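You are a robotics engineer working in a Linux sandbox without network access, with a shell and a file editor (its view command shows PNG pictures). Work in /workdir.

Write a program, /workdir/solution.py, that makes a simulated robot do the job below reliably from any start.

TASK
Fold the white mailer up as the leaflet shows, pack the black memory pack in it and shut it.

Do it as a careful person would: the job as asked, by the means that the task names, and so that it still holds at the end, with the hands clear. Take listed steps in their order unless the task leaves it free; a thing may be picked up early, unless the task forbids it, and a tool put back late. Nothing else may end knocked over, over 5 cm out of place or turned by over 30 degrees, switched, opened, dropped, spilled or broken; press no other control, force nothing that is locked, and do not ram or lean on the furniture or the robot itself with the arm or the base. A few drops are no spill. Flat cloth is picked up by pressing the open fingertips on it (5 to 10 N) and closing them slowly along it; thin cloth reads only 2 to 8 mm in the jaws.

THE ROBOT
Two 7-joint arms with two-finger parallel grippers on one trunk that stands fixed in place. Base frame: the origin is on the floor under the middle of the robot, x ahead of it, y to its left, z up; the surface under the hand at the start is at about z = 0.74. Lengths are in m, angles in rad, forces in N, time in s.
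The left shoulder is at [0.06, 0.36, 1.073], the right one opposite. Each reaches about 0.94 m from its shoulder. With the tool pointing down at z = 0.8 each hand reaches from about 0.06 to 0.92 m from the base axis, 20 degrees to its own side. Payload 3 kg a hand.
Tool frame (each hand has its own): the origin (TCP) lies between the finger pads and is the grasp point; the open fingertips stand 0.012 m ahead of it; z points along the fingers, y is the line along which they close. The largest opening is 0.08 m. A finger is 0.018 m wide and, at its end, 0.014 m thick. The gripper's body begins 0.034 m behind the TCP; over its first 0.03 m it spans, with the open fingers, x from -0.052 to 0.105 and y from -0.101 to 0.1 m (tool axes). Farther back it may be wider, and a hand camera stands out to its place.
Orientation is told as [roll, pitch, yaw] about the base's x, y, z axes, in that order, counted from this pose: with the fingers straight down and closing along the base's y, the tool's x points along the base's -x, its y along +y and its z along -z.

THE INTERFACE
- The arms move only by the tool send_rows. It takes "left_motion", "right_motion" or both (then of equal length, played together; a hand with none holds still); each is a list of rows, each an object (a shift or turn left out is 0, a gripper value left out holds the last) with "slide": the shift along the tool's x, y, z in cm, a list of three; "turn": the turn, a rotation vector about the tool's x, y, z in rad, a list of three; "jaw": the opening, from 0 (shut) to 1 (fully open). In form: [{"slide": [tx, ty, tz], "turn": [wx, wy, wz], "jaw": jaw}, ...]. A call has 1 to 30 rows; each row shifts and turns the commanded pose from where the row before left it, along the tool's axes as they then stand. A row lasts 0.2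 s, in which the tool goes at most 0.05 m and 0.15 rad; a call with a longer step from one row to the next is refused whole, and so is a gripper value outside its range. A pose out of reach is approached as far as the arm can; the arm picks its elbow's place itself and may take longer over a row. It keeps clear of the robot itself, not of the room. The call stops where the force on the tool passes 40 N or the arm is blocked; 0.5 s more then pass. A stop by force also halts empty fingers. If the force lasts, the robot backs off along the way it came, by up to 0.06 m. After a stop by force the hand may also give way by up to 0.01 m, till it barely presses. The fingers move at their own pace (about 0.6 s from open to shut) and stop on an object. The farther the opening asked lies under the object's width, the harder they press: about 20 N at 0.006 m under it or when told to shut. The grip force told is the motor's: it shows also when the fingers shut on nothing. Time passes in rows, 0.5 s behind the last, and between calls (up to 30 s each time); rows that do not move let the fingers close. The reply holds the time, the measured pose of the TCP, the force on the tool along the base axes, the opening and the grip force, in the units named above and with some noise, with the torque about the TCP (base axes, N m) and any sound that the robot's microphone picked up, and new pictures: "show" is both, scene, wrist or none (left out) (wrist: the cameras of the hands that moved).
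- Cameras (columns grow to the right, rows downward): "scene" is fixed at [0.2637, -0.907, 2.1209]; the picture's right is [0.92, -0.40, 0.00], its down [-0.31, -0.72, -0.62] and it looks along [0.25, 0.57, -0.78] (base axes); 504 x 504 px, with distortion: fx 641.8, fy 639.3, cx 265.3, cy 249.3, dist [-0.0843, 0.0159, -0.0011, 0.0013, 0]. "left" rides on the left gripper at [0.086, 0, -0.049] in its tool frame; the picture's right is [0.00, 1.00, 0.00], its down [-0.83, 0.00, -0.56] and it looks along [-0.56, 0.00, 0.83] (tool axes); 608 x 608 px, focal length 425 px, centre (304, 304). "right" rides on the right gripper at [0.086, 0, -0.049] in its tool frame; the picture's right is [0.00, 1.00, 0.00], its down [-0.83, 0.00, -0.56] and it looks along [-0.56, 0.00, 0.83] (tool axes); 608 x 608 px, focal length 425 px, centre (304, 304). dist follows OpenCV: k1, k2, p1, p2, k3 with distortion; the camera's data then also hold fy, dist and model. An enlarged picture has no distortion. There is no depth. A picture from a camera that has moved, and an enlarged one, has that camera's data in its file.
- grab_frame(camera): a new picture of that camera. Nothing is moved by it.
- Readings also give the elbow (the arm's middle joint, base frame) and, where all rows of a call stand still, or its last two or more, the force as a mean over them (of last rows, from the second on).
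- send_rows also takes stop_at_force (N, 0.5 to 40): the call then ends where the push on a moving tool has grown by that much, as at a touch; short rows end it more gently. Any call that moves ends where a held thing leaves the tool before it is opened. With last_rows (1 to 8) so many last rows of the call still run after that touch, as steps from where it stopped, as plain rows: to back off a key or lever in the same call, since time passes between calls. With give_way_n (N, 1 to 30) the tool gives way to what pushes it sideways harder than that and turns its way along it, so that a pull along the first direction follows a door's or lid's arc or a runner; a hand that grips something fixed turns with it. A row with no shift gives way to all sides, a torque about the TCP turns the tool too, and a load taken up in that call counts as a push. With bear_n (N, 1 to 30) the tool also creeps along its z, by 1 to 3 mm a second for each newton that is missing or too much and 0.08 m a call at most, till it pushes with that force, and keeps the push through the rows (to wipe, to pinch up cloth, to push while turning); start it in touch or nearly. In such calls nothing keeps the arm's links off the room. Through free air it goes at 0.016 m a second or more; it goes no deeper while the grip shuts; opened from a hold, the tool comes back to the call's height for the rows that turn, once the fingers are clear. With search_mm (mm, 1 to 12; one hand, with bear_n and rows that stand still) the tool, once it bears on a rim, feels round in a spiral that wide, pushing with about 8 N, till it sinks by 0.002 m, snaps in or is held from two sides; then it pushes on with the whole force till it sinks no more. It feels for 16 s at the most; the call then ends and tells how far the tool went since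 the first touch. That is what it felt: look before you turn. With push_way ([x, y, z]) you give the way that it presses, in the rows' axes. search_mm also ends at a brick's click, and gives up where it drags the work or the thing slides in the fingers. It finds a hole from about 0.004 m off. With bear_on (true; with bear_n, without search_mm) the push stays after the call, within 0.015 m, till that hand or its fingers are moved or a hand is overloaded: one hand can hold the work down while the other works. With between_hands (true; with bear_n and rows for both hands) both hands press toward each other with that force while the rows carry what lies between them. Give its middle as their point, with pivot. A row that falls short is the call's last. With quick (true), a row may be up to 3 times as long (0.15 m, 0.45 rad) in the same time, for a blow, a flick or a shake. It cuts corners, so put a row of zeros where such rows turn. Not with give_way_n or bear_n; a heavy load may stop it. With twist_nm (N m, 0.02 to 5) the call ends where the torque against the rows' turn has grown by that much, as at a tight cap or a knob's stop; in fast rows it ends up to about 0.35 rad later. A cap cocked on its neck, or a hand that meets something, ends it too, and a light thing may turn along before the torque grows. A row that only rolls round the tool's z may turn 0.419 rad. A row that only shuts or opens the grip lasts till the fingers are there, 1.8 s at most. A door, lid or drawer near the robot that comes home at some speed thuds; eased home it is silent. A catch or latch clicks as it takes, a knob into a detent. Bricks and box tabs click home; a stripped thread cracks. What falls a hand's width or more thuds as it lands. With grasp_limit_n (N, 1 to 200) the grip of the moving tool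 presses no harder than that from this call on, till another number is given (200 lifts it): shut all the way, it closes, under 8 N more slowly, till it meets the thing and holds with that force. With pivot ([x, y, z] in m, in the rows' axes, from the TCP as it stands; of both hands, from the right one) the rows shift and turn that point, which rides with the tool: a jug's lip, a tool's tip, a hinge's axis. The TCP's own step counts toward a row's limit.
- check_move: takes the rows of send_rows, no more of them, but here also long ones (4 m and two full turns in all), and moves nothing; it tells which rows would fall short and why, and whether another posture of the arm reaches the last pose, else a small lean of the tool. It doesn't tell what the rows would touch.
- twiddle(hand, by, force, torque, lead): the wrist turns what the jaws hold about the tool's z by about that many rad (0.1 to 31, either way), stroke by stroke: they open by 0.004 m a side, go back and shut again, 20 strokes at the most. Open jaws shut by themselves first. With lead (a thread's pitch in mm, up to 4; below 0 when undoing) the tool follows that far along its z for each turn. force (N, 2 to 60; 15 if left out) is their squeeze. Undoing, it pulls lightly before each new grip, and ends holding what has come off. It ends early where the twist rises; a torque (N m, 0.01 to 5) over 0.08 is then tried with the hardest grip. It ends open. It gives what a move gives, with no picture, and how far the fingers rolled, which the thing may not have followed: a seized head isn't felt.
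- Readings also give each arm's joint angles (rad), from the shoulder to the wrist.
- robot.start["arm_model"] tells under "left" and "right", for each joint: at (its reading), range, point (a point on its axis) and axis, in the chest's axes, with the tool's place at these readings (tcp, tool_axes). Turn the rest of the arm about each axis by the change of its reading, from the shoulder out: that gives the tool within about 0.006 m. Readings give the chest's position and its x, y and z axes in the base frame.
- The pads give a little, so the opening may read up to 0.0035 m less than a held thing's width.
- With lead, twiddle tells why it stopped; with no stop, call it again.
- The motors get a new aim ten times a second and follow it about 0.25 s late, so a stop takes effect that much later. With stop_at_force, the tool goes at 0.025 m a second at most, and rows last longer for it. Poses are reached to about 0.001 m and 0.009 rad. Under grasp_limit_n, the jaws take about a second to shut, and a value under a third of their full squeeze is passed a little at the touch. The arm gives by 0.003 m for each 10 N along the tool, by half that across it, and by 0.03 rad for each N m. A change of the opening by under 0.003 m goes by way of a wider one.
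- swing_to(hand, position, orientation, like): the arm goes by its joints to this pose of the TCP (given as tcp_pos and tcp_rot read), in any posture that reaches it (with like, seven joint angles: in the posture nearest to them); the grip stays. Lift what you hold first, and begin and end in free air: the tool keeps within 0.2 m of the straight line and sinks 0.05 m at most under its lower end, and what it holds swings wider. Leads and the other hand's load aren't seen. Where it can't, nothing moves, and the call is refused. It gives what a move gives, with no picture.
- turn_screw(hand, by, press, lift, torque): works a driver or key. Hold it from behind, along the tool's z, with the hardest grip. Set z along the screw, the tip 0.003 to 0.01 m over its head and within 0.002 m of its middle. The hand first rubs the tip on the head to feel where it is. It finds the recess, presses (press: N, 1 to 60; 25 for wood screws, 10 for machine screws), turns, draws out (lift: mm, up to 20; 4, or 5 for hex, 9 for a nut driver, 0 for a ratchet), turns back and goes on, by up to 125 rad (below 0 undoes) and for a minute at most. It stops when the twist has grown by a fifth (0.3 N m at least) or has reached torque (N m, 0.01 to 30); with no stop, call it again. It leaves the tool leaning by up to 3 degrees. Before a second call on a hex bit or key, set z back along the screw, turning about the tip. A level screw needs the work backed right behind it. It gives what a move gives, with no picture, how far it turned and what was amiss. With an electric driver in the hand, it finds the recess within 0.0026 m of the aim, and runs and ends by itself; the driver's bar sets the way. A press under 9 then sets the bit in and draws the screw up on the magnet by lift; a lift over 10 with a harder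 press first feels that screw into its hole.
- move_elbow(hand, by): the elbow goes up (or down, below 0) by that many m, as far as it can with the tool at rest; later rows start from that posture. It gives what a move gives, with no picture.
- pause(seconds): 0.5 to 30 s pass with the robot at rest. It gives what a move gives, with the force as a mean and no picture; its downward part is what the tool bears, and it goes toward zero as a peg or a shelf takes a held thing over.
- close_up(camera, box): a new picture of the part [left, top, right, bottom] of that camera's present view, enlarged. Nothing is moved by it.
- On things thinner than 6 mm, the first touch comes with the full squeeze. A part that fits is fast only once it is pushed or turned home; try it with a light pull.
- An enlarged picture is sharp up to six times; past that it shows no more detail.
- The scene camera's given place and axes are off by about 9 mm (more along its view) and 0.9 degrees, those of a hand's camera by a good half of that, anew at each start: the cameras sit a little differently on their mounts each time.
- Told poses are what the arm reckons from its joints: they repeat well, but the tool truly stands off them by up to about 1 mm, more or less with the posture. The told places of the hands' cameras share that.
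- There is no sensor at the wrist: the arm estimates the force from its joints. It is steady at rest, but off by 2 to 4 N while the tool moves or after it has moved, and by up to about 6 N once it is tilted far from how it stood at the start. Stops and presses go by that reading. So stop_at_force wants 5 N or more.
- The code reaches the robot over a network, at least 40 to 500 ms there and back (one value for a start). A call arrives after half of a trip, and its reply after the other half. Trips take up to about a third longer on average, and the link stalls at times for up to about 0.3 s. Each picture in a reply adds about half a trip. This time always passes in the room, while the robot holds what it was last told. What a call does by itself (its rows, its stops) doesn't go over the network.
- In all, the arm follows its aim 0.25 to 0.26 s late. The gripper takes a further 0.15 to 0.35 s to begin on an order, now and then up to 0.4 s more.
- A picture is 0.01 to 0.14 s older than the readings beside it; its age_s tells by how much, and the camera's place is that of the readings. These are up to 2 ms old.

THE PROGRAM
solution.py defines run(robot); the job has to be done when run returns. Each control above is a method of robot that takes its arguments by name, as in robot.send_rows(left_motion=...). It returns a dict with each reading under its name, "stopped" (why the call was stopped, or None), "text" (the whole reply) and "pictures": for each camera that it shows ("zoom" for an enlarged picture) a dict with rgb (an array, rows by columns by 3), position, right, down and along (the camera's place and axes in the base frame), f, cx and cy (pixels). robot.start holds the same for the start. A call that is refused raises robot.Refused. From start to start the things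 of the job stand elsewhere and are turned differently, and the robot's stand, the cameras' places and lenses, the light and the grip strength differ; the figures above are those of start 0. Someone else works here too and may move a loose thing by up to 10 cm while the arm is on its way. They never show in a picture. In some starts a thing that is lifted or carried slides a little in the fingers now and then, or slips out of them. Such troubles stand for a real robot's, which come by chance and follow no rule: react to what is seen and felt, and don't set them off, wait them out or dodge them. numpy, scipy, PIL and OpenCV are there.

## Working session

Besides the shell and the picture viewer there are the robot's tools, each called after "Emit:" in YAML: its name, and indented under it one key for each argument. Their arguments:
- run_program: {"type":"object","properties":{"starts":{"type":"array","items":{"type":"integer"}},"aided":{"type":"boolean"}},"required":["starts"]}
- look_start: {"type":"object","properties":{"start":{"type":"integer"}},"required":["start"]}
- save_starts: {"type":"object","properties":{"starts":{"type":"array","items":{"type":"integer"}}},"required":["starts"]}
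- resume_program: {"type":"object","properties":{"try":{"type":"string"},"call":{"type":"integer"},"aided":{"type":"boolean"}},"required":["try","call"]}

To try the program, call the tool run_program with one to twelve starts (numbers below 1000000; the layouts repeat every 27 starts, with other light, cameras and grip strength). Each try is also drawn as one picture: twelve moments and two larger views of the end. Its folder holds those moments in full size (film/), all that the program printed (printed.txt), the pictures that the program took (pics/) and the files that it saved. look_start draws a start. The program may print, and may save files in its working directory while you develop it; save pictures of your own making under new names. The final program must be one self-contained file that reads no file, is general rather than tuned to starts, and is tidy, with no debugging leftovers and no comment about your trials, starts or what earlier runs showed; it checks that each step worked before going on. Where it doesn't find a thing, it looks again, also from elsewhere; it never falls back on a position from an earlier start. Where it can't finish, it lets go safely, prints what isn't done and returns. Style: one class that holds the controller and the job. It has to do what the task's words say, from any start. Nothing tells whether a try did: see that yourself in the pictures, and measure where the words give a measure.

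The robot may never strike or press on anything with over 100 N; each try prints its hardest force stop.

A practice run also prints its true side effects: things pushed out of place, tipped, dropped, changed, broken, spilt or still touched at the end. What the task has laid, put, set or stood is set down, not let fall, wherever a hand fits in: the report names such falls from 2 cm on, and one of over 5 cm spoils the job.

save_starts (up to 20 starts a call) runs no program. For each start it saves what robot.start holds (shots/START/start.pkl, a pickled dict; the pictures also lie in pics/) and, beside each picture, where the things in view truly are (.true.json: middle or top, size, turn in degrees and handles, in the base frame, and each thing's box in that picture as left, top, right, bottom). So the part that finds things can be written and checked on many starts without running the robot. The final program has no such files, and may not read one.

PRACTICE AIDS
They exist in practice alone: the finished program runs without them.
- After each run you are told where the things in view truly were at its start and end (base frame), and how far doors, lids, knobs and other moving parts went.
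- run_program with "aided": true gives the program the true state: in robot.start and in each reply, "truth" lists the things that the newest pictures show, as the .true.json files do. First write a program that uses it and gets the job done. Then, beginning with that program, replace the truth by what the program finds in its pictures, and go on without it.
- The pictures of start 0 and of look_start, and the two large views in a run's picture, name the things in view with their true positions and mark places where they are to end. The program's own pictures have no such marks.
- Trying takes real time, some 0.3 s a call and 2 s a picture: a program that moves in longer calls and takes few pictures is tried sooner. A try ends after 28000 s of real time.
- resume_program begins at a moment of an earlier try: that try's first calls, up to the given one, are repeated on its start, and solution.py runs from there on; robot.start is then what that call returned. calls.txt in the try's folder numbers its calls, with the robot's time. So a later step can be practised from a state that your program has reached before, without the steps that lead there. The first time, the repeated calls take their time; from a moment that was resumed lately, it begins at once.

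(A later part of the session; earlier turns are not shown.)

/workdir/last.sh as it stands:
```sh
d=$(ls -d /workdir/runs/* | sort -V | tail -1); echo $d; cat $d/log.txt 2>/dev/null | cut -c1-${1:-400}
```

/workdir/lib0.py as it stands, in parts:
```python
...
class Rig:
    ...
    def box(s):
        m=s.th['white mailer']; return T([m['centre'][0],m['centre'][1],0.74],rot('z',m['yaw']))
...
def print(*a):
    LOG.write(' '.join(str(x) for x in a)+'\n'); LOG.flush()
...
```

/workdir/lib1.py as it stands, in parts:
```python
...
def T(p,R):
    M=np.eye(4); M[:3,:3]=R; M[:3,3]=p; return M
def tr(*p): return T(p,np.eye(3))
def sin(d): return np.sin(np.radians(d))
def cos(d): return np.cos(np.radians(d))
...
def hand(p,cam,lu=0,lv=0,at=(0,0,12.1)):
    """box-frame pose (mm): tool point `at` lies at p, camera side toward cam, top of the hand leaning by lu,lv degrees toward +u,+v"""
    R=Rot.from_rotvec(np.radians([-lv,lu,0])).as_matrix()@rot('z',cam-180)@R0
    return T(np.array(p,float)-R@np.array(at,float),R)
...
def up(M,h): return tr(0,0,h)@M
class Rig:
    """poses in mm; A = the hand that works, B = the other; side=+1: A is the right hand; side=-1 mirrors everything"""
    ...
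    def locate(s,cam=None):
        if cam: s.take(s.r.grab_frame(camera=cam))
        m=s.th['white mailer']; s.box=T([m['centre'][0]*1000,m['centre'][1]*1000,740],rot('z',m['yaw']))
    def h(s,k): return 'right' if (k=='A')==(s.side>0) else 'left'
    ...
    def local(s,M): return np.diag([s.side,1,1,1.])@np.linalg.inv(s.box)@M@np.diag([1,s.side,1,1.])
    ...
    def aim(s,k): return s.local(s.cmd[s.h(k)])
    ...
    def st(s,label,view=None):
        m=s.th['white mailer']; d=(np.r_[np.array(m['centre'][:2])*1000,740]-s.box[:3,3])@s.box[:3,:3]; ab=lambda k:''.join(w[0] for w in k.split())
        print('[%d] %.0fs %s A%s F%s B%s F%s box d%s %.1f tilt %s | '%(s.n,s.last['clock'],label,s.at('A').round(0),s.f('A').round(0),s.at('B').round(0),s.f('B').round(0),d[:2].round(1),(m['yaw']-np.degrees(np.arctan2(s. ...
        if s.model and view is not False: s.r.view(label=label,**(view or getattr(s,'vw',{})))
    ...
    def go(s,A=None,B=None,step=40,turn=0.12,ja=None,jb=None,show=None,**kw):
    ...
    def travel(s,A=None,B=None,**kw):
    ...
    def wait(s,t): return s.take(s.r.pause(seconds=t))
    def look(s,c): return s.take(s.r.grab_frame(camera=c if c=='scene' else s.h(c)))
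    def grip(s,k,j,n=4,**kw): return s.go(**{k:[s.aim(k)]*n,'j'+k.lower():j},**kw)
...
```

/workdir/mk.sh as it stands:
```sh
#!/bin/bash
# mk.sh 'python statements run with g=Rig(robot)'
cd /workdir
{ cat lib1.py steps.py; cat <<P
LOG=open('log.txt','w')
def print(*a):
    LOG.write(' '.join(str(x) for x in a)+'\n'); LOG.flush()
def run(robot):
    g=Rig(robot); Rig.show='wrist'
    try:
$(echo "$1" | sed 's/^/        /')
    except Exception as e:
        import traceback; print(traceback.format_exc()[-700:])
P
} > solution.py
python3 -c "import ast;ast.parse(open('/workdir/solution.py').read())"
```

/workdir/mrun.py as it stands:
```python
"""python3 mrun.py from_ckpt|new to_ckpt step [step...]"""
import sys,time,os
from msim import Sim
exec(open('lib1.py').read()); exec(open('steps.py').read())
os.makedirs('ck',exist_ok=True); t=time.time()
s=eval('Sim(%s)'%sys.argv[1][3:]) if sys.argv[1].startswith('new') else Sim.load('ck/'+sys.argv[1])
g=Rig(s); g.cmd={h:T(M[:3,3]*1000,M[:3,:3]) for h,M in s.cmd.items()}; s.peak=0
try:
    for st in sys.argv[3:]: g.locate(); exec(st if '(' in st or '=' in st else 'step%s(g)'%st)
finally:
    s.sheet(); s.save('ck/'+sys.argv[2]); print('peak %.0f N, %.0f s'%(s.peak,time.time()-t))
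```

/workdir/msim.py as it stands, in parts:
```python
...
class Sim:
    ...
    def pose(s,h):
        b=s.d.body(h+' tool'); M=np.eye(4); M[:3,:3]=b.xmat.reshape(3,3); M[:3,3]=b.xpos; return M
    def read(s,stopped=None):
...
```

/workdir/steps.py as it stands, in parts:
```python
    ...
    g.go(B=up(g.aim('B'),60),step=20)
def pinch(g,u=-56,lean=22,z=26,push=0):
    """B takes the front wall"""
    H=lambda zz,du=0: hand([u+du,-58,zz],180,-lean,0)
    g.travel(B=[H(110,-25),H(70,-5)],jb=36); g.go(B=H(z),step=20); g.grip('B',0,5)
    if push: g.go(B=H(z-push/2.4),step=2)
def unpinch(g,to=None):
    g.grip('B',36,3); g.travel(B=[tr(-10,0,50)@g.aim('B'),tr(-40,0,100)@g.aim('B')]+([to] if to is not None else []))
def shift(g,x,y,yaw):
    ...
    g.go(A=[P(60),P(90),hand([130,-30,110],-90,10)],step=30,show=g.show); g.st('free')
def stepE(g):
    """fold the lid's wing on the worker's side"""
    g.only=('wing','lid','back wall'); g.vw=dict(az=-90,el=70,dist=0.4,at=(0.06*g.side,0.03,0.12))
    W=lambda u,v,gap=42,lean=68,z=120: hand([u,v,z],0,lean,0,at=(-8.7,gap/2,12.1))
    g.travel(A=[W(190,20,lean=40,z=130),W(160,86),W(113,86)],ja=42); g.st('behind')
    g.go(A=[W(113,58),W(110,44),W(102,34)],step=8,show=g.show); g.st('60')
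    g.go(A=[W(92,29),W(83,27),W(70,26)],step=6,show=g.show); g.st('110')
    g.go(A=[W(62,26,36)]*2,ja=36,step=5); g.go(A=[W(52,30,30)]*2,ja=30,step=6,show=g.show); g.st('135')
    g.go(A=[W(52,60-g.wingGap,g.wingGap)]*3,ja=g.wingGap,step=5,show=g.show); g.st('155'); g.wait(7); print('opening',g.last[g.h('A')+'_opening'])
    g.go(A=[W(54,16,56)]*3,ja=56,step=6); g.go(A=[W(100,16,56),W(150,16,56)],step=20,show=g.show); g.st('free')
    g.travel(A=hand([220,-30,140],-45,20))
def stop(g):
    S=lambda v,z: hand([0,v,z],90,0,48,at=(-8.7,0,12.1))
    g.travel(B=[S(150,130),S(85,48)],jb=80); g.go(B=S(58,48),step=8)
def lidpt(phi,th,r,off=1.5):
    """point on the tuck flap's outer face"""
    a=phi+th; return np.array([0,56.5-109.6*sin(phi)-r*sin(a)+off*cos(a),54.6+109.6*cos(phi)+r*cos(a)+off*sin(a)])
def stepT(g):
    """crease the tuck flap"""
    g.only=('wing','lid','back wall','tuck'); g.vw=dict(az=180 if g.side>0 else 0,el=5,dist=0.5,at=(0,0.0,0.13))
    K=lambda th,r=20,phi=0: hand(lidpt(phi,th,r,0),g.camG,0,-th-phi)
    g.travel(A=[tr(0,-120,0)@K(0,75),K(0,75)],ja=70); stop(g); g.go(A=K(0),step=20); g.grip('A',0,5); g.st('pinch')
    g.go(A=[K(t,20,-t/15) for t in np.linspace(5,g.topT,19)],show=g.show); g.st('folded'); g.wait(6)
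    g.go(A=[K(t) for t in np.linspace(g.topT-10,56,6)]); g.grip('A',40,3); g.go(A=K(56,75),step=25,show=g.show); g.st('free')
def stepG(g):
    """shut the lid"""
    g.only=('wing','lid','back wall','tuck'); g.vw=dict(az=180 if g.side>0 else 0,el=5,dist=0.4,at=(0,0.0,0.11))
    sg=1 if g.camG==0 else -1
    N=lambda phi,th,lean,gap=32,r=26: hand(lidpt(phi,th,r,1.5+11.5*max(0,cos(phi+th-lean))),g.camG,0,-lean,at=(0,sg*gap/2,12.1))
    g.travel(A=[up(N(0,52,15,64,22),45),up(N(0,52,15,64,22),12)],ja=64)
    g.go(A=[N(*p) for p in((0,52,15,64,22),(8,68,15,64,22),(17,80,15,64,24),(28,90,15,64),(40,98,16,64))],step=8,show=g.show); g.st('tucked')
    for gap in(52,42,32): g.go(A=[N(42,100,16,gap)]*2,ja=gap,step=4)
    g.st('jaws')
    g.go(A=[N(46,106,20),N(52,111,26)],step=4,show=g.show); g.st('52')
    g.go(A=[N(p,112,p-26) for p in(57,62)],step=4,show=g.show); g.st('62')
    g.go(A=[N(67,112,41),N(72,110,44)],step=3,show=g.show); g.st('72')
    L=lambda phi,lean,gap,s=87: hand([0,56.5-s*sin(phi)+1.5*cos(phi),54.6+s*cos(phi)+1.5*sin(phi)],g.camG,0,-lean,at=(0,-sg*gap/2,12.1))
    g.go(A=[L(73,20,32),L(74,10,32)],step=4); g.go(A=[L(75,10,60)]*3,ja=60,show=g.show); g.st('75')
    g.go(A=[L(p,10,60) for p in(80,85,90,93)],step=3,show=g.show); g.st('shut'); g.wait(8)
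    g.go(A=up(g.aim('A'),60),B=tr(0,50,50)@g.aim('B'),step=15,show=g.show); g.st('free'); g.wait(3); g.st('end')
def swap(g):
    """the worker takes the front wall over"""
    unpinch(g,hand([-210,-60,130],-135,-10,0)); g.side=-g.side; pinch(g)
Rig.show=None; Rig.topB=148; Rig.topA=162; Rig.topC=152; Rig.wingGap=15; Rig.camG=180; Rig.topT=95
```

View /workdir/v/a.png

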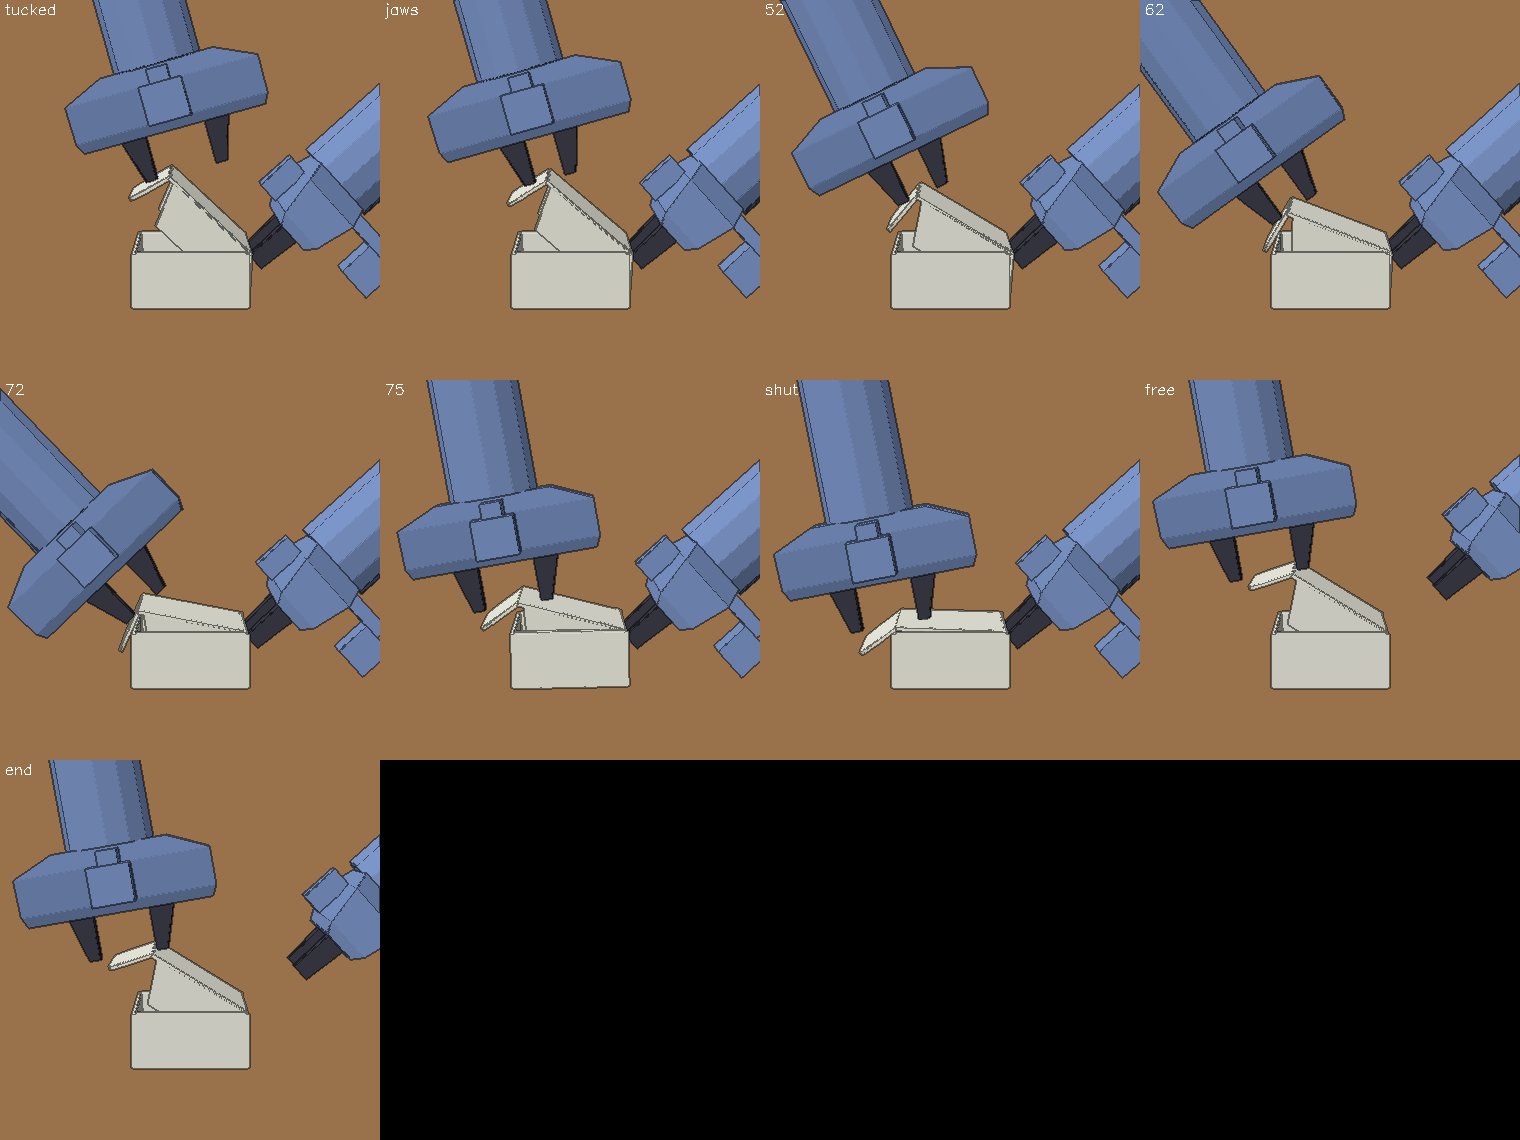

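```bash
cd /workdir; python3 - <<'E'
s=open('steps.py').read()
a=s.index("    N=lambda phi,th,lean,gap=32"); b=s.index("    L=lambda phi,lean,gap")
s=s[:a]+'''    N=lambda phi,th,lean,gap,r,give=g.give: hand(lidpt(phi,th,r,1.5-give+11.5*max(0,cos(phi+th-lean))),g.camG,0,-lean,at=(0,sg*gap/2,12.1))
    g.travel(A=[up(N(0,52,25,64,31),45),up(N(0,52,25,64,31),16)],ja=64)
    g.go(A=[N(*p) for p in((0,52,25,64,31,0),(6,68,25,64,31,1),(13,82,25,64,33,2),(22,94,22,64,35,3),(34,104,20,64,36),(42,108,20,64,36))],step=8,show=g.show); g.st('tucked')
    for gap in(54,46,41): g.go(A=[N(43,110,20,gap,36)]*2,ja=gap,step=4)
    g.st('jaws')
    for p,gap in((47,36),(51,32),(55,28)): g.go(A=[N(p,113,p-26,gap,gap-4)]*2,ja=gap,step=4)
    g.st('55'); g.go(A=[N(p,113,p-26,28,24) for p in(59,63)],step=4,show=g.show); g.st('63')
    g.go(A=[N(67,113,41,28,24),N(73,111,45,28,24)],step=3,show=g.show); g.st('73')
'''+s[b:]
s=s.replace("L(73,20,32),L(74,10,32)","L(75,25,28),L(76,10,28)").replace("L(75,10,60)","L(77,10,60)").replace("s=87)","s=90)")
s=s.replace("90,0,48,at","90,0,44,at").replace("Rig.topT=95","Rig.topT=95; Rig.give=4")
open('steps.py','w').write(s)
E
W="s.set(stiff=('row','rwt','riw','low','lwt','liw'),fw=90,bw=88,rbe=90,lbe=90,rfe=90,lfe=90,row=90,low=90,rwt=90,lwt=90,riw=90,liw=90,rlw=92,llw=92)"
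python3 mrun.py "new(0.57,-0.19,0),pack=(0.57,-0.186,90)" w0 "s.d.joint(s.m.body('pack').jntadr[0]).qpos[2]+=0.0035" "$W" "g.travel(A=hand([-100,-150,260],180),B=hand([0,300,260],90))" | tail -3
python3 mrun.py w0 t T | cut -c1-200;  python3 mrun.py t g "s.fing=1" G 2>&1 | sed 's/bw.lf-*1,* *//g' | grep -v "touch: $" | cut -c1-260
```

```text
peak 0 N, 0 s
   [2] MODEL touch: arms 5-7 -1
   [3] MODEL touch: arms 5-7 -8, ~lside/l 6
   [4] MODEL touch: arms 5-7 -28
   [5] MODEL touch: arms 5-7 -28
[5] 11s pinch A[  0.  57. 184.] F[ 0.  0. -0.] B[ 0. 64. 42.] F[0. 0. 0.] box d[0.  0.2] 0.0 tilt 0.0 | bw 90 llw 92 rlw 92
   [6] MODEL touch: arms 5-7 -23, ~lside/l 5
[6] 16s folded A[  0.  48. 165.] F[-1. -3. -6.] B[ 0. 65. 42.] F[0. 4. 2.] box d[ 0.  -2.4] 0.0 tilt 0.0 | bw 86 llw 92 rlw 92 tf 92
   [7] MODEL touch: ~rbody/tf 0
   [8] MODEL touch: ~rbody/tf 0
[10] 26s free A[ -0.  -6. 206.] F[0. 0. 0.] B[-0. 64. 42.] F[0. 0. 0.] box d[ 0.  -5.6] 0.0 tilt 0.0 | bw 88 llw 92 rlw 92 tf 51
peak 55 N, 7 s
   [1] MODEL touch: arms 5-7 11
   [2] MODEL touch: arms 5-7 2, rf-1/tf, 
[2] 32s tucked A[ -0.  -5. 117.] F[ 0. -6.  5.] B[-0. 71. 42.] F[-0.  2. -0.] box d[0.  3.7] 0.0 tilt 0.0 | bw 86 llw 92 l 54 rlw 92 tf 94
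   [3] MODEL touch: rf-1/tf
   [4] MODEL touch: rf-1/tf
   [5] MODEL touch: rf-1/tf
[5] 35s jaws A[ -0. -16. 111.] F[ 0. -6.  5.] B[-0. 71. 42.] F[ 0.  3. -0.] box d[0.  3.7] 0.0 tilt 0.0 | bw 86 llw 92 l 55 rlw 92 tf 98
   [6] MODEL touch: rf-1/tf
   [7] MODEL touch: rf-1/tf
   [8] MODEL touch: l/rf1, rf-1/tf
[8] 38s 55 A[  0. -26. 102.] F[ 0. -6.  4.] B[-0. 71. 42.] F[0. 3. 0.] box d[0.  5.3] 0.0 tilt 0.0 | bw 88 llw 92 l 57 rlw 92 tf 100
   [9] MODEL touch: l/rf1, rf-1/tf, 
[9] 39s 63 A[  0. -32.  90.] F[ 0. -6.  3.] B[ 0. 71. 42.] F[0. 3. 0.] box d[0.  7.8] 0.0 tilt 0.0 | bw 91 llw 92 l 62 rlw 92 tf 99
   [10] MODEL touch: l/rf1, rf-1/tf
[10] 41s 73 A[  0. -34.  84.] F[ 0. -0. 27.] B[ 0. 71. 42.] F[0. 3. 0.] box d[0.  7.8] 0.0 tilt 0.0 | bw 91 llw 92 l 65 rlw 92 tf 99
   [11] MODEL touch: l/rf1, rf-1/tf
   [12] MODEL touch: l/rf1, 
[12] 44s 75 A[ -0. -57.  71.] F[0. 2. 2.] B[ 0. 70. 42.] F[0. 0. 0.] box d[0.  6.9] 0.0 tilt 0.4 | bw 91 llw 92 l 76 rlw 92 tf 59
   [13] MODEL touch: l/rf1
[13] 46s shut A[ -0. -59.  54.] F[ 0.  1. 18.] B[-0. 70. 42.] F[ 0.  1. -0.] box d[0.  6.9] 0.0 tilt 0.0 | bw 91 llw 92 l 87 rlw 92 tf 44
   [14] MODEL touch: l/rf1
   [15] MODEL touch: l/rf1
[15] 56s free A[  0. -60. 106.] F[0. 0. 0.] B[ -0. 120.  92.] F[0. 0. 0.] box d[0.  7.3] 0.0 tilt 0.0 | bw 91 llw 92 l 58 rlw 92 tf 59
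   [16] MODEL touch: l/rf1
[16] 59s end A[  0. -60. 106.] F[0. 0. 0.] B[ -0. 120.  92.] F[0. 0. 0.] box d[0.  7.3] 0.0 tilt 0.0 | bw 91 llw 92 l 58 rlw 92 tf 59
peak 28 N, 10 s
```

View /workdir/v/a.png

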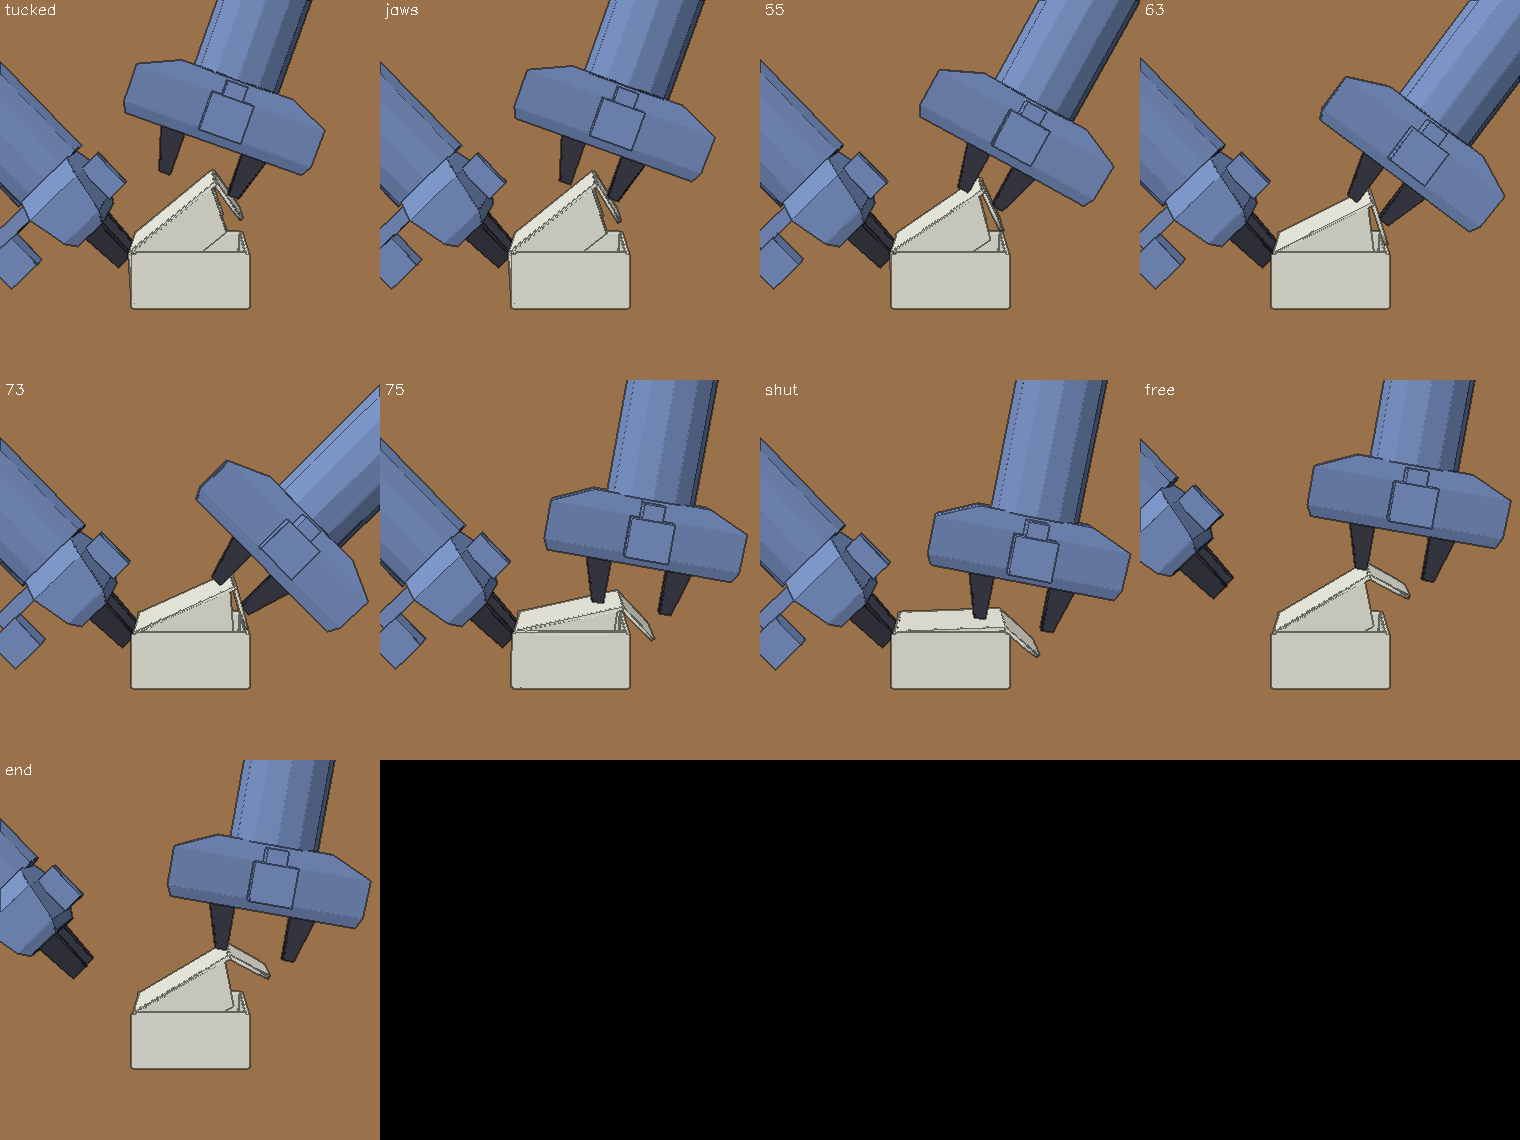

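```bash
cd /workdir; python3 - <<'E'
s=open('steps.py').read()
a=s.index("    g.travel(A=[tr(0,-120,0)@K(0,75)"); b=s.index("def stepG")
s=s[:a]+'''    M=hand([0,48,182],g.camG,0,-32); Z=M[:3,2]
    g.travel(A=[tr(*(-Z*70))@M],ja=80); stop(g); g.go(A=M,step=20); g.grip('A',0,5); g.st('pinch')
    g.go(A=[K(t,20,-t/15) for t in np.linspace(40,g.topT,12)],show=g.show); g.st('folded'); g.wait(6)
    g.grip('A',80,4); g.go(A=tr(0,-45,15)@g.aim('A'),step=25,show=g.show); g.st('free')
'''+s[b:]
open('steps.py','w').write(s)
E
python3 mrun.py w0 g "s.fing=1" "stepT(g);stepG(g)" 2>&1 | sed 's/bw.lf-*1,* *//g' | grep -v "touch: $" | cut -c1-260
```

```text
   [3] MODEL touch: ~lside/l 6, 
   [4] MODEL touch: arms 5-7 14
   [5] MODEL touch: arms 5-7 14, rf1/tf, rf-1/tf, ~lside/l 6
[5] 11s pinch A[  0.  47. 182.] F[ 0. -3. -2.] B[ 0. 65. 42.] F[ 0.  2. -0.] box d[0.  0.9] 0.0 tilt 1.8 | bw 88 llw 92 rlw 92 tf 30
   [6] MODEL touch: arms 5-7 21, rf1/tf, rf-1/tf, ~lside/l 5, ~rbody/tf 3
[6] 14s folded A[ -0.  48. 165.] F[ 0. -2. -7.] B[ 0. 65. 42.] F[0. 4. 3.] box d[0.  1.5] 0.0 tilt 0.0 | bw 91 llw 92 l 1 rlw 92 tf 86
   [7] MODEL touch: rf1/tf, rf-1/tf, ~rbody/tf 0
   [8] MODEL touch: rf1/tf, ~rbody/tf 1, 
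[9] 22s free A[ -0.   4. 179.] F[0. 0. 0.] B[-0. 65. 42.] F[0. 1. 0.] box d[0.  1.1] 0.0 tilt 0.0 | bw 91 llw 92 rlw 92 tf 50
   [10] MODEL touch: arms 5-7 8
   [11] MODEL touch: arms 5-7 -1, rf-1/tf
[11] 29s tucked A[ -0.  -6. 117.] F[ 0. -7.  6.] B[-0. 66. 42.] F[ 0.  3. -0.] box d[0.  0.9] 0.0 tilt 0.0 | bw 90 llw 92 l 49 rlw 92 tf 105
   [12] MODEL touch: rf-1/tf
   [13] MODEL touch: rf-1/tf
   [14] MODEL touch: rf-1/tf
[14] 32s jaws A[ -0. -16. 111.] F[ 0. -6.  5.] B[-0. 65. 42.] F[ 0.  3. -0.] box d[0. 1.] 0.0 tilt 0.0 | bw 90 llw 92 l 50 rlw 92 tf 110
   [15] MODEL touch: rf-1/tf
   [16] MODEL touch: rf-1/tf
   [17] MODEL touch: rf-1/tf, l/rf1
[17] 36s 55 A[ -0. -26. 102.] F[ 0. -6.  4.] B[-0. 65. 42.] F[0. 2. 0.] box d[0. 1.] 0.0 tilt 0.0 | bw 90 llw 92 l 53 rlw 92 tf 112
   [18] MODEL touch: l/rf1, rf-1/tf
[18] 37s 63 A[  0. -32.  90.] F[ 0. -6.  4.] B[-0. 65. 42.] F[0. 3. 0.] box d[0. 2.] 0.0 tilt 0.0 | bw 91 llw 92 l 60 rlw 92 tf 112
   [19] MODEL touch: l/rf1, rf-1/tf
[19] 39s 73 A[  0. -37.  74.] F[ 0. -6.  4.] B[-0. 66. 42.] F[0. 3. 0.] box d[0.  2.1] 0.0 tilt 0.0 | bw 91 llw 92 l 70 rlw 92 tf 109
   [20] MODEL touch: l/rf1, rf-1/tf
   [21] MODEL touch: l/rf1, 
[21] 42s 75 A[ -0. -57.  72.] F[0. 2. 4.] B[-0. 64. 42.] F[0. 1. 0.] box d[0.  1.3] 0.0 tilt 0.3 | bw 91 llw 92 l 75 rlw 92 tf 97
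   [22] MODEL touch: l/rf1
   [22] stopped: force limit on right
[22] 44s FAIL A[ -0. -57.  66.] F[0. 1. 2.] B[-0. 64. 42.] F[ 0.  0. -0.] box d[0.  1.3] 0.0 tilt 0.3 | bw 91 llw 92 l 78 rlw 92 tf 96
peak 51 N, 19 s
Traceback (most recent call last):
  File "/workdir/mrun.py", line 9, in <module>
    for st in sys.argv[3:]: g.locate(); exec(st if '(' in st or '=' in st else 'step%s(g)'%st)
                                        ~~~~^^^^^^^^^^^^^^^^^^^^^^^^^^^^^^^^^^^^^^^^^^^^^^^^^^
  File "<string>", line 1, in <module>
  File "<string>", line 142, in stepG
  File "<string>", line 82, in go
RuntimeError: fell short
```

View /workdir/v/a.png

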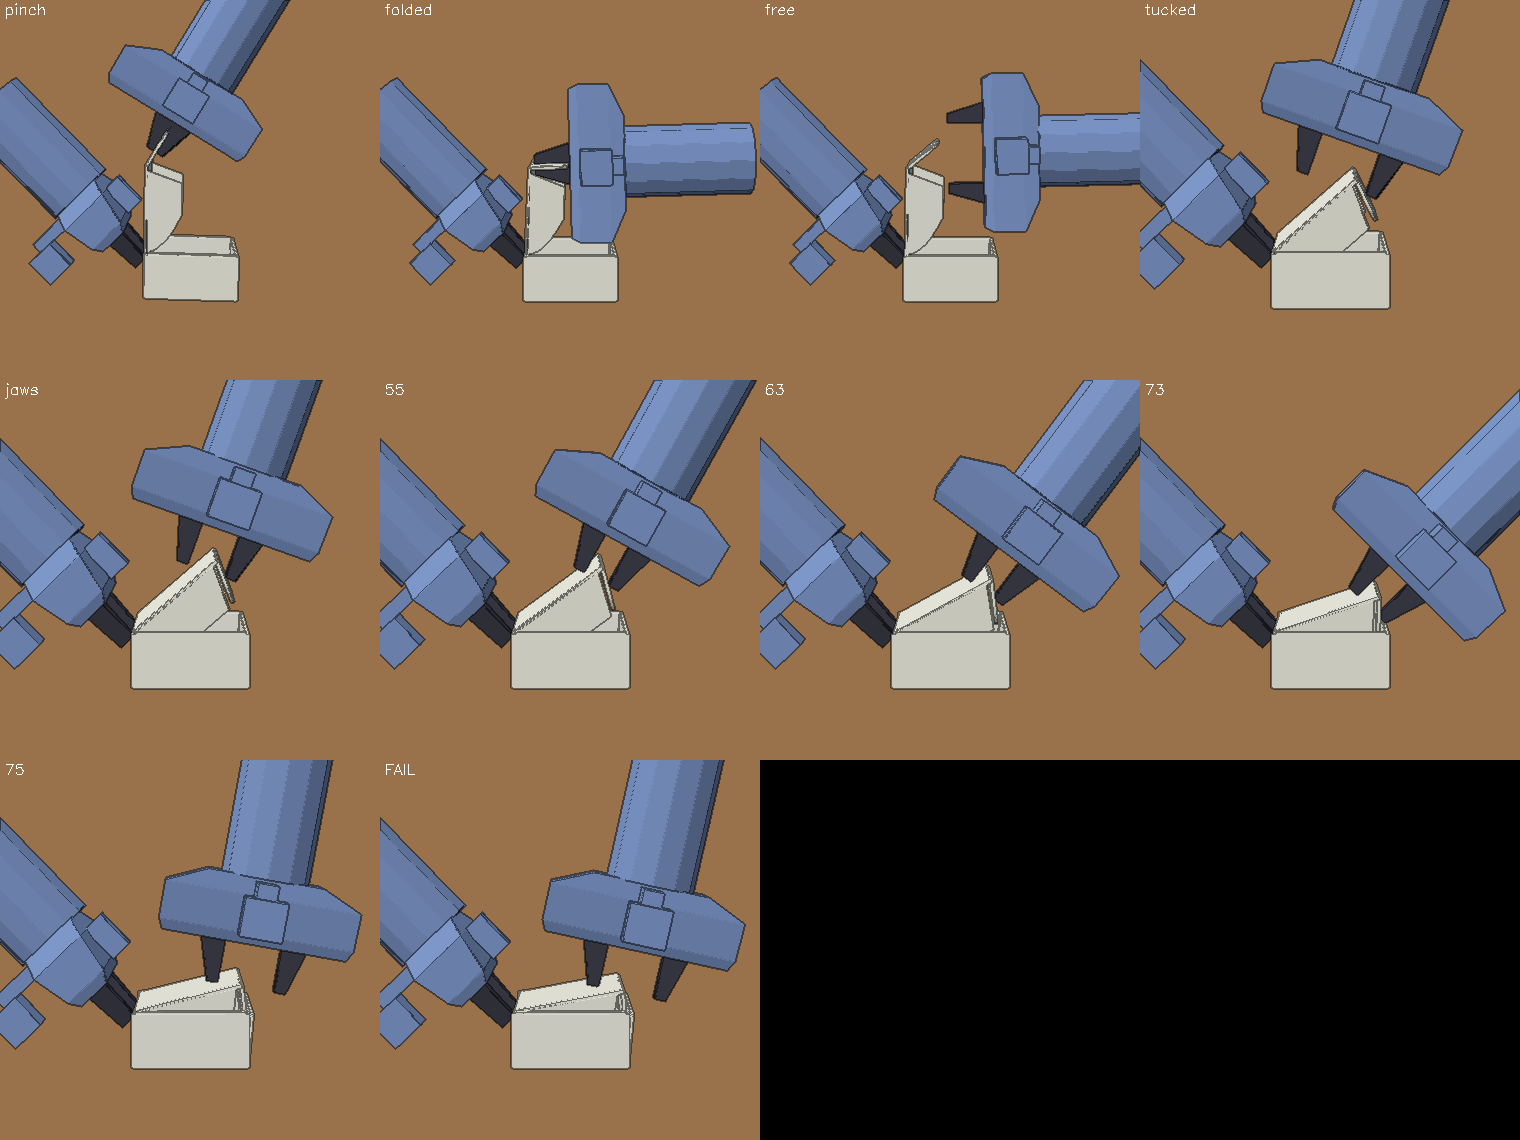

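```bash
cd /workdir; python3 - <<'E'
s=open('steps.py').read()
s=s.replace("def stepE(g):",'''def stepF(g):
    """the left hand sets the pack in"""
    g.side=-1; g.look('scene'); g.locate(); p=g.th['black memory pack']; c=g.local(T(np.array(p['centre'])*1000,np.eye(3)))[:3,3]
    y0=np.degrees(np.arctan2(g.box[1,0],g.box[0,0])); w=(p['yaw']-180+60)%180-60+180; cam=180-(w-y0)
    P=lambda z: hand([c[0]+14*cos(cam),c[1]+14*sin(cam),z],cam)
    g.travel(A=[P(150),P(60)],ja=80); g.go(A=P(12),step=20); g.grip('A',40,5); print('opening',g.last['left_opening'],g.last['left_finger_force'])
    Q=lambda z,v=-10: hand([0,v,z],-90)
    g.travel(A=[P(60),P(130),tr(200,-30,0)@Q(130),Q(110,-25),Q(80)]); g.go(A=Q(22),step=20); g.go(A=Q(10),step=2,stop_at_force=5,show=g.show); g.st('set')
    g.grip('A',70,3); g.go(A=Q(110,-20),step=25,show=g.show); print(g.th['black memory pack'])
def stepE(g):''')
s=s.replace("g.grip('B',36,3); g.travel(B=[tr(-10,0,50)@g.aim('B'),tr(-40,0,100)@g.aim('B')]+([to] if to is not None else []))",
"g.grip('B',30,3); g.go(B=tr(-10,0,50)@g.aim('B'),step=25); g.cmd[g.h('B')]=g.pose(g.h('B')); g.travel(B=[tr(-30,-15,50)@g.aim('B')]+([to] if to is not None else []))")
s=s.replace("H(70,-5)],jb=36)","H(70,-5)],jb=28)").replace("def pinch(g,u=-56,","def pinch(g,u=-58,")
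s=s.replace("M=hand([0,48,182],g.camG,0,-32)","M=hand([0,44,184],g.camG,0,-36)")
s=s.replace("up(N(0,52,25,64,31),45),up(N(0,52,25,64,31),16)","tr(0,-30,45)@N(0,52,34,64,31),up(N(0,52,34,64,31),16)").replace("(0,52,25,64,31,0),(6,68,25,64,31,1),(13,82,25,64,33,2),(22,94,22,64,35,3)","(0,52,34,64,31,0),(6,68,33,64,31,1),(13,82,30,64,33,2),(22,94,26,64,35,3)")
s=s.replace("def swap(g):",'''def down(g,h): g.go(B=up(g.aim('B'),-h),step=2)
def swap(g):''')
s=s.replace("unpinch(g,hand([-210,-60,130],-135,-10,0)); g.side=-g.side; pinch(g)","unpinch(g,hand([-220,-60,130],-135,-10,0)); g.side=-g.side; g.look('scene'); g.locate(); pinch(g,*a)").replace("def swap(g):","def swap(g,*a):")
open('steps.py','w').write(s)
E
./mk.sh "Rig.show=None; stepA(g)
g.go(B=up(g.aim('B'),60),step=20); g.locate('scene'); g.travel(B=hand([-200,-80,130],180,-10,0)); pinch(g); shift(g,570,-190,-90); g.locate('scene')
Rig.show='wrist'; down(g,3); stepC(g); g.travel(A=hand([220,-60,130],-135,10)); swap(g)
down(g,3); stepC(g); down(g,3); Rig.show=None; stepD1(g); stepD2(g); stepD3(g); g.look('A'); g.st('D'); g.travel(A=hand([220,-60,130],-135,10)); swap(g)
down(g,6); stepD1(g); stepD2(g); stepD3(g); g.look('A'); g.st('D'); g.travel(A=hand([240,-60,130],-135,10)); unpinch(g,hand([-220,-60,150],-135,-10,0)); g.look('scene'); g.only=('',); g.st('walls')"
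```

```text
(no output)
```

Emit:
resume_program:
  try: "023_start26"
  call: 31
  aided: true

```text
start 26: the program ran to its end; ended at 422 s after 133 calls; force stops 0; side effects: none; picture: runs/033_start26/film.png
truly, at the start (base frame, m): white mailer middle [0.594, -0.12, 0.741], turned -178.0 degrees; black memory pack middle [0.563, 0.139, 0.753], turned 50.0 degrees; white mailer inside top [0.594, -0.124, 0.743], turned -178.0 degrees; microswitch middle [0.545, 0.227, 0.745], turned -97.0 degrees; white mailer right back ear middle [0.482, -0.206, 0.741], turned to 0.0 degrees (shut 90.0, open 0.0); microswitch middle [0.596, 0.227, 0.745], turned -93.0 degrees; white mailer right lid wing middle [0.499, -0.289, 0.741], turned to 0.0 degrees (shut 90.0, open 0.0); microswitch middle [0.544, 0.296, 0.745], turned -86.0 degrees; white mailer back wall middle [0.597, -0.203, 0.741], turned to -0.0 degrees (shut 90.0, open 0.0); white mailer lid middle [0.6, -0.284, 0.741], turned to -0.0 degrees (shut 90.0, open 0.0); white mailer right outer wall middle [0.474, -0.124, 0.741], turned to -0.0 degrees (shut 90.0, open 0.0); microswitch middle [0.596, 0.296, 0.745], turned -81.0 degrees; steel stick middle [0.663, 0.286, 0.784], turned -90.0 degrees; white mailer right wall top middle [0.444, -0.126, 0.741], turned to -0.0 degrees (shut 90.0, open 0.0); white dust washer middle [0.663, 0.212, 0.746], turned 90.0 degrees; white mailer right inner wall middle [0.415, -0.127, 0.741], turned to -0.0 degrees (shut 90.0, open 0.0)
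truly, at the end (base frame, m): white mailer middle [0.568, -0.193, 0.741], turned -90.0 degrees; black memory pack middle [0.563, 0.139, 0.753], turned 50.0 degrees; white mailer inside top [0.572, -0.193, 0.743], turned -90.0 degrees; white mailer left wall top middle [0.568, -0.103, 0.794], turned to 91.2 degrees (shut 90.0, open 0.0); white mailer left lid wing middle [0.632, -0.092, 0.85], turned to 0.1 degrees (shut 90.0, open 0.0); white mailer right wall top middle [0.568, -0.284, 0.794], turned to 92.2 degrees (shut 90.0, open 0.0); white mailer left front ear middle [0.536, -0.103, 0.767], turned to 89.5 degrees (shut 90.0, open 0.0); white mailer right front ear middle [0.536, -0.283, 0.767], turned to 89.5 degrees (shut 90.0, open 0.0); white mailer left outer wall middle [0.568, -0.1, 0.768], turned to 89.4 degrees (shut 90.0, open 0.0); white mailer right outer wall middle [0.568, -0.287, 0.768], turned to 89.4 degrees (shut 90.0, open 0.0); white mailer left inner wall middle [0.568, -0.107, 0.768], turned to 88.0 degrees (shut 90.0, open 0.0); grey cloth tray middle [0.49, -0.642, 0.753], turned -90.0 degrees; white mailer tuck flap middle [0.637, -0.193, 0.927], turned to 0.7 degrees (shut 90.0, open 0.0); white mailer front wall middle [0.511, -0.193, 0.768], turned to 89.5 degrees (shut 90.0, open 0.0); white mailer lid middle [0.632, -0.193, 0.849], turned to 0.1 degrees (shut 90.0, open 0.0); white mailer back wall middle [0.626, -0.193, 0.768], turned to 86.0 degrees (shut 90.0, open 0.0)
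truly, parts that move: white mailer right back ear turns from 90 (shut) to 0 (open) degrees: 0 at the start, -39.2 to 143.9 on the way, 89.4 at the end; white mailer right lid wing turns from 90 (shut) to 0 (open) degrees: 0 at the start, 0 to 0 on the way, 0 at the end; white mailer back wall turns from 90 (shut) to 0 (open) degrees: -0 at the start, -0 to 151.1 on the way, 86 at the end; white mailer lid turns from 90 (shut) to 0 (open) degrees: -0 at the start, -0 to 13 on the way, 0.1 at the end; white mailer right outer wall turns from 90 (shut) to 0 (open) degrees: -0 at the start, -0 to 90.5 on the way, 89.4 at the end; white mailer right wall top turns from 90 (shut) to 0 (open) degrees: -0 at the start, -0 to 98.9 on the way, 92.2 at the end; white mailer right inner wall turns from 90 (shut) to 0 (open) degrees: -0 at the start, -0 to 107 on the way, 87.1 at the end; white mailer front wall turns from 90 (shut) to 0 (open) degrees: 85.6 at the start, 85.5 to 90.6 on the way, 89.5 at the end
```

```bash
cd /workdir; ./last.sh 200 | grep -v " \(touch\|lift\|swap\|18\|60\|85\|off\|90\|140\|180\|210\|230\|down\|lean\|100\|slid\|gap\|shut\|open\) A"
```

```text
/workdir/runs/033_start26
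[16] 119s 150 A[-1. 32. 25.] F[ 6.  9. 22.] B[-163.   -0.    6.] F[-1. -2. 14.] box d[-0.7 -3.5] -1.0 tilt 0 | bw 142 fw 86 lbe -8 rbe -8 tf 1
[18] 128s held A[-1. 28. 20.] F[ 3.  3. 16.] B[-163.   -0.    6.] F[-1. -3. 15.] box d[-0.7 -3.5] -1.0 tilt 0 | bw 151 fw 86 lbe -39 rbe -39
[19] 132s free A[  0. 114.  39.] F[ 2. -1. -0.] B[-163.   -0.    6.] F[-1. -2. 16.] box d[-0.7 -3.5] -1.0 tilt 0 | bw 89 fw 86 lbe -18 rbe -18
[31] 160s front A[113. -26.  22.] F[ 2.  1. -0.] B[-58. -56.  25.] F[-1. -2.  6.] box d[1. 1.] 0.0 tilt 0 | bw 83 fw 90 lbe -18 lfe -10 rbe -18 rfe 152
[34] 173s behind A[129. 137.  24.] F[ 1. -2. -2.] B[-57. -57.  25.] F[ 1. -2.  5.] box d[ 1. -0.] 0.0 tilt 0 | bw 83 fw 90 lbe -18 lfe -10 rbe -18 rfe 88
[35] 179s 80 A[151.  20.  29.] F[ 2.  2. -1.] B[-58. -56.  25.] F[-2. -1.  6.] box d[ 1. -0.] 0.0 tilt 0 | bw 84 fw 90 lbe -18 lfe -10 rbe 84 rfe 88
[36] 181s back A[112.  28.  29.] F[ 2. -2. -0.] B[-58. -56.  25.] F[-2. -1.  5.] box d[0. 1.] 1.0 tilt 0 | bw 84 fw 90 lbe -18 lfe -10 rbe 144 rfe 88
[38] 191s free A[214. -11.  61.] F[ 2.  2. -2.] B[-58. -56.  25.] F[-2. -2.  6.] box d[ 1. -0.] 0.0 tilt 0 | bw 80 fw 90 lbe -18 lfe -10 rbe 83 rfe 88
[49] 217s front A[113. -26.  22.] F[ 1.  0. -0.] B[-57. -58.  26.] F[ 1. -3.  7.] box d[-0. -1.] 0.0 tilt 0 | bw 79 fw 90 lbe -18 lfe 149 rbe 83
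[52] 231s behind A[129. 138.  23.] F[-1. -1. -0.] B[-57. -58.  26.] F[-1. -1.  7.] box d[-0. -1.] 0.0 tilt 0 | bw 79 lbe -18 rbe 83
[53] 236s 80 A[150.  21.  27.] F[ 1. -1.  1.] B[-57. -58.  26.] F[1. 1. 7.] box d[-0. -1.] 0.0 tilt 0 | bw 86 lbe 85 lfe 87 rbe 83
[54] 239s back A[113.  28.  27.] F[ 1. -1.  0.] B[-57. -58.  26.] F[2. 0. 6.] box d[-0. -1.] 0.0 tilt 0 | bw 85 fw 90 lbe 148 lfe 87 rbe 83
[56] 248s free A[214. -10.  60.] F[ 1. -0. -1.] B[-57. -58.  26.] F[-0. -1.  6.] box d[-0. -1.] 0.0 tilt 0 | bw 83 lbe 87 rbe 83
   [75] stopped: stopped in row 3 (left hand): the held thing left the tool; the commanded pose is now the 
   [77] stopped: stopped in row 2 (left hand): the held thing left the tool; the commanded pose is now the 
opening 0.0146
   [79] heard: click, click
opening 0.0092
[84] 314s free A[90. -4. 65.] F[ 0. -1. -1.] B[-59. -57.  26.] F[ 0. -2. -0.] box d[ 2. -1.] 0.0 tilt 0 | bw 86 lfe 90 liw 93 low 89 lwt 86
[86] 320s pressed A[87. -4. 56.] F[ 5. -7. 22.] B[-59. -57.  26.] F[ 1.  1. -1.] box d[ 2. -0.] 0.0 tilt 0 | bw 86 lfe 90 liw 88 low 90 lwt 91
[87] 321s free A[130. -30. 110.] F[ 1. -0.  0.] B[-59. -57.  26.] F[ 0. -2. -1.] box d[ 1. -1.] 0.0 tilt 0 | bw 86 lfe 90 liw 88 low 89 lwt 91
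[88] 321s D A[130. -30. 110.] F[ 1. -0.  0.] B[-59. -57.  26.] F[ 0. -2. -1.] box d[ 2. -1.] 0.0 tilt 0 | bw 86 lfe 90 liw 88 low 89 lwt 91
opening 0.0137
opening 0.0092
[124] 404s free A[90. -5. 66.] F[-0.  0. -0.] B[-56. -57.  25.] F[-0. -1.  9.] box d[0. 0.] 0.0 tilt 0 | bw 86 rfe 90 riw 101 row 90 rwt 78
   [126] heard: click, click
[126] 409s pressed A[88. -4. 56.] F[-1. -9. 31.] B[-56. -57.  25.] F[2. 2. 9.] box d[0. 0.] 0.0 tilt 0 | bw 86 rfe 90 riw 87 row 90 rwt 93
[127] 411s free A[130. -30. 110.] F[-1. -1. -1.] B[-56. -57.  25.] F[-1. -1. 10.] box d[0. 0.] 0.0 tilt 0 | bw 86 rfe 90 riw 87 row 89 rwt 92
[128] 411s D A[130. -30. 110.] F[-1. -1. -1.] B[-56. -57.  25.] F[-1. -1. 10.] box d[ 1. -0.] 0.0 tilt 0 | bw 86 rfe 90 riw 87 row 89 rwt 92
[133] 421s walls A[240. -60. 130.] F[ 1. -0. -0.] B[-220.  -61.  151.] F[ 0. -0. -0.] box d[0. 0.] 0.0 tilt 0 | fw 90 lfe 90 liw 88 low 89 lwt 91 rfe 90 riw 87 row 89 rwt 92
```

```bash
cd /workdir; tail -1 runs/033_start26/calls.txt
./mk.sh "Rig.show='wrist'; g.look('scene'); g.locate(); stepF(g); g.travel(A=hand([220,-60,150],-135,10)); g.look('scene'); g.locate()
pinch(g,-10,5,34); down(g,5); stepE(g); swap(g,-10,5,34); down(g,5); stepE(g)
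down(g,-5); shift(g,570,-190,0); g.only=('',); g.st('turned'); unpinch(g); g.look('scene'); g.st('end')"
```

```text
164 421.5 s grab_frame
```

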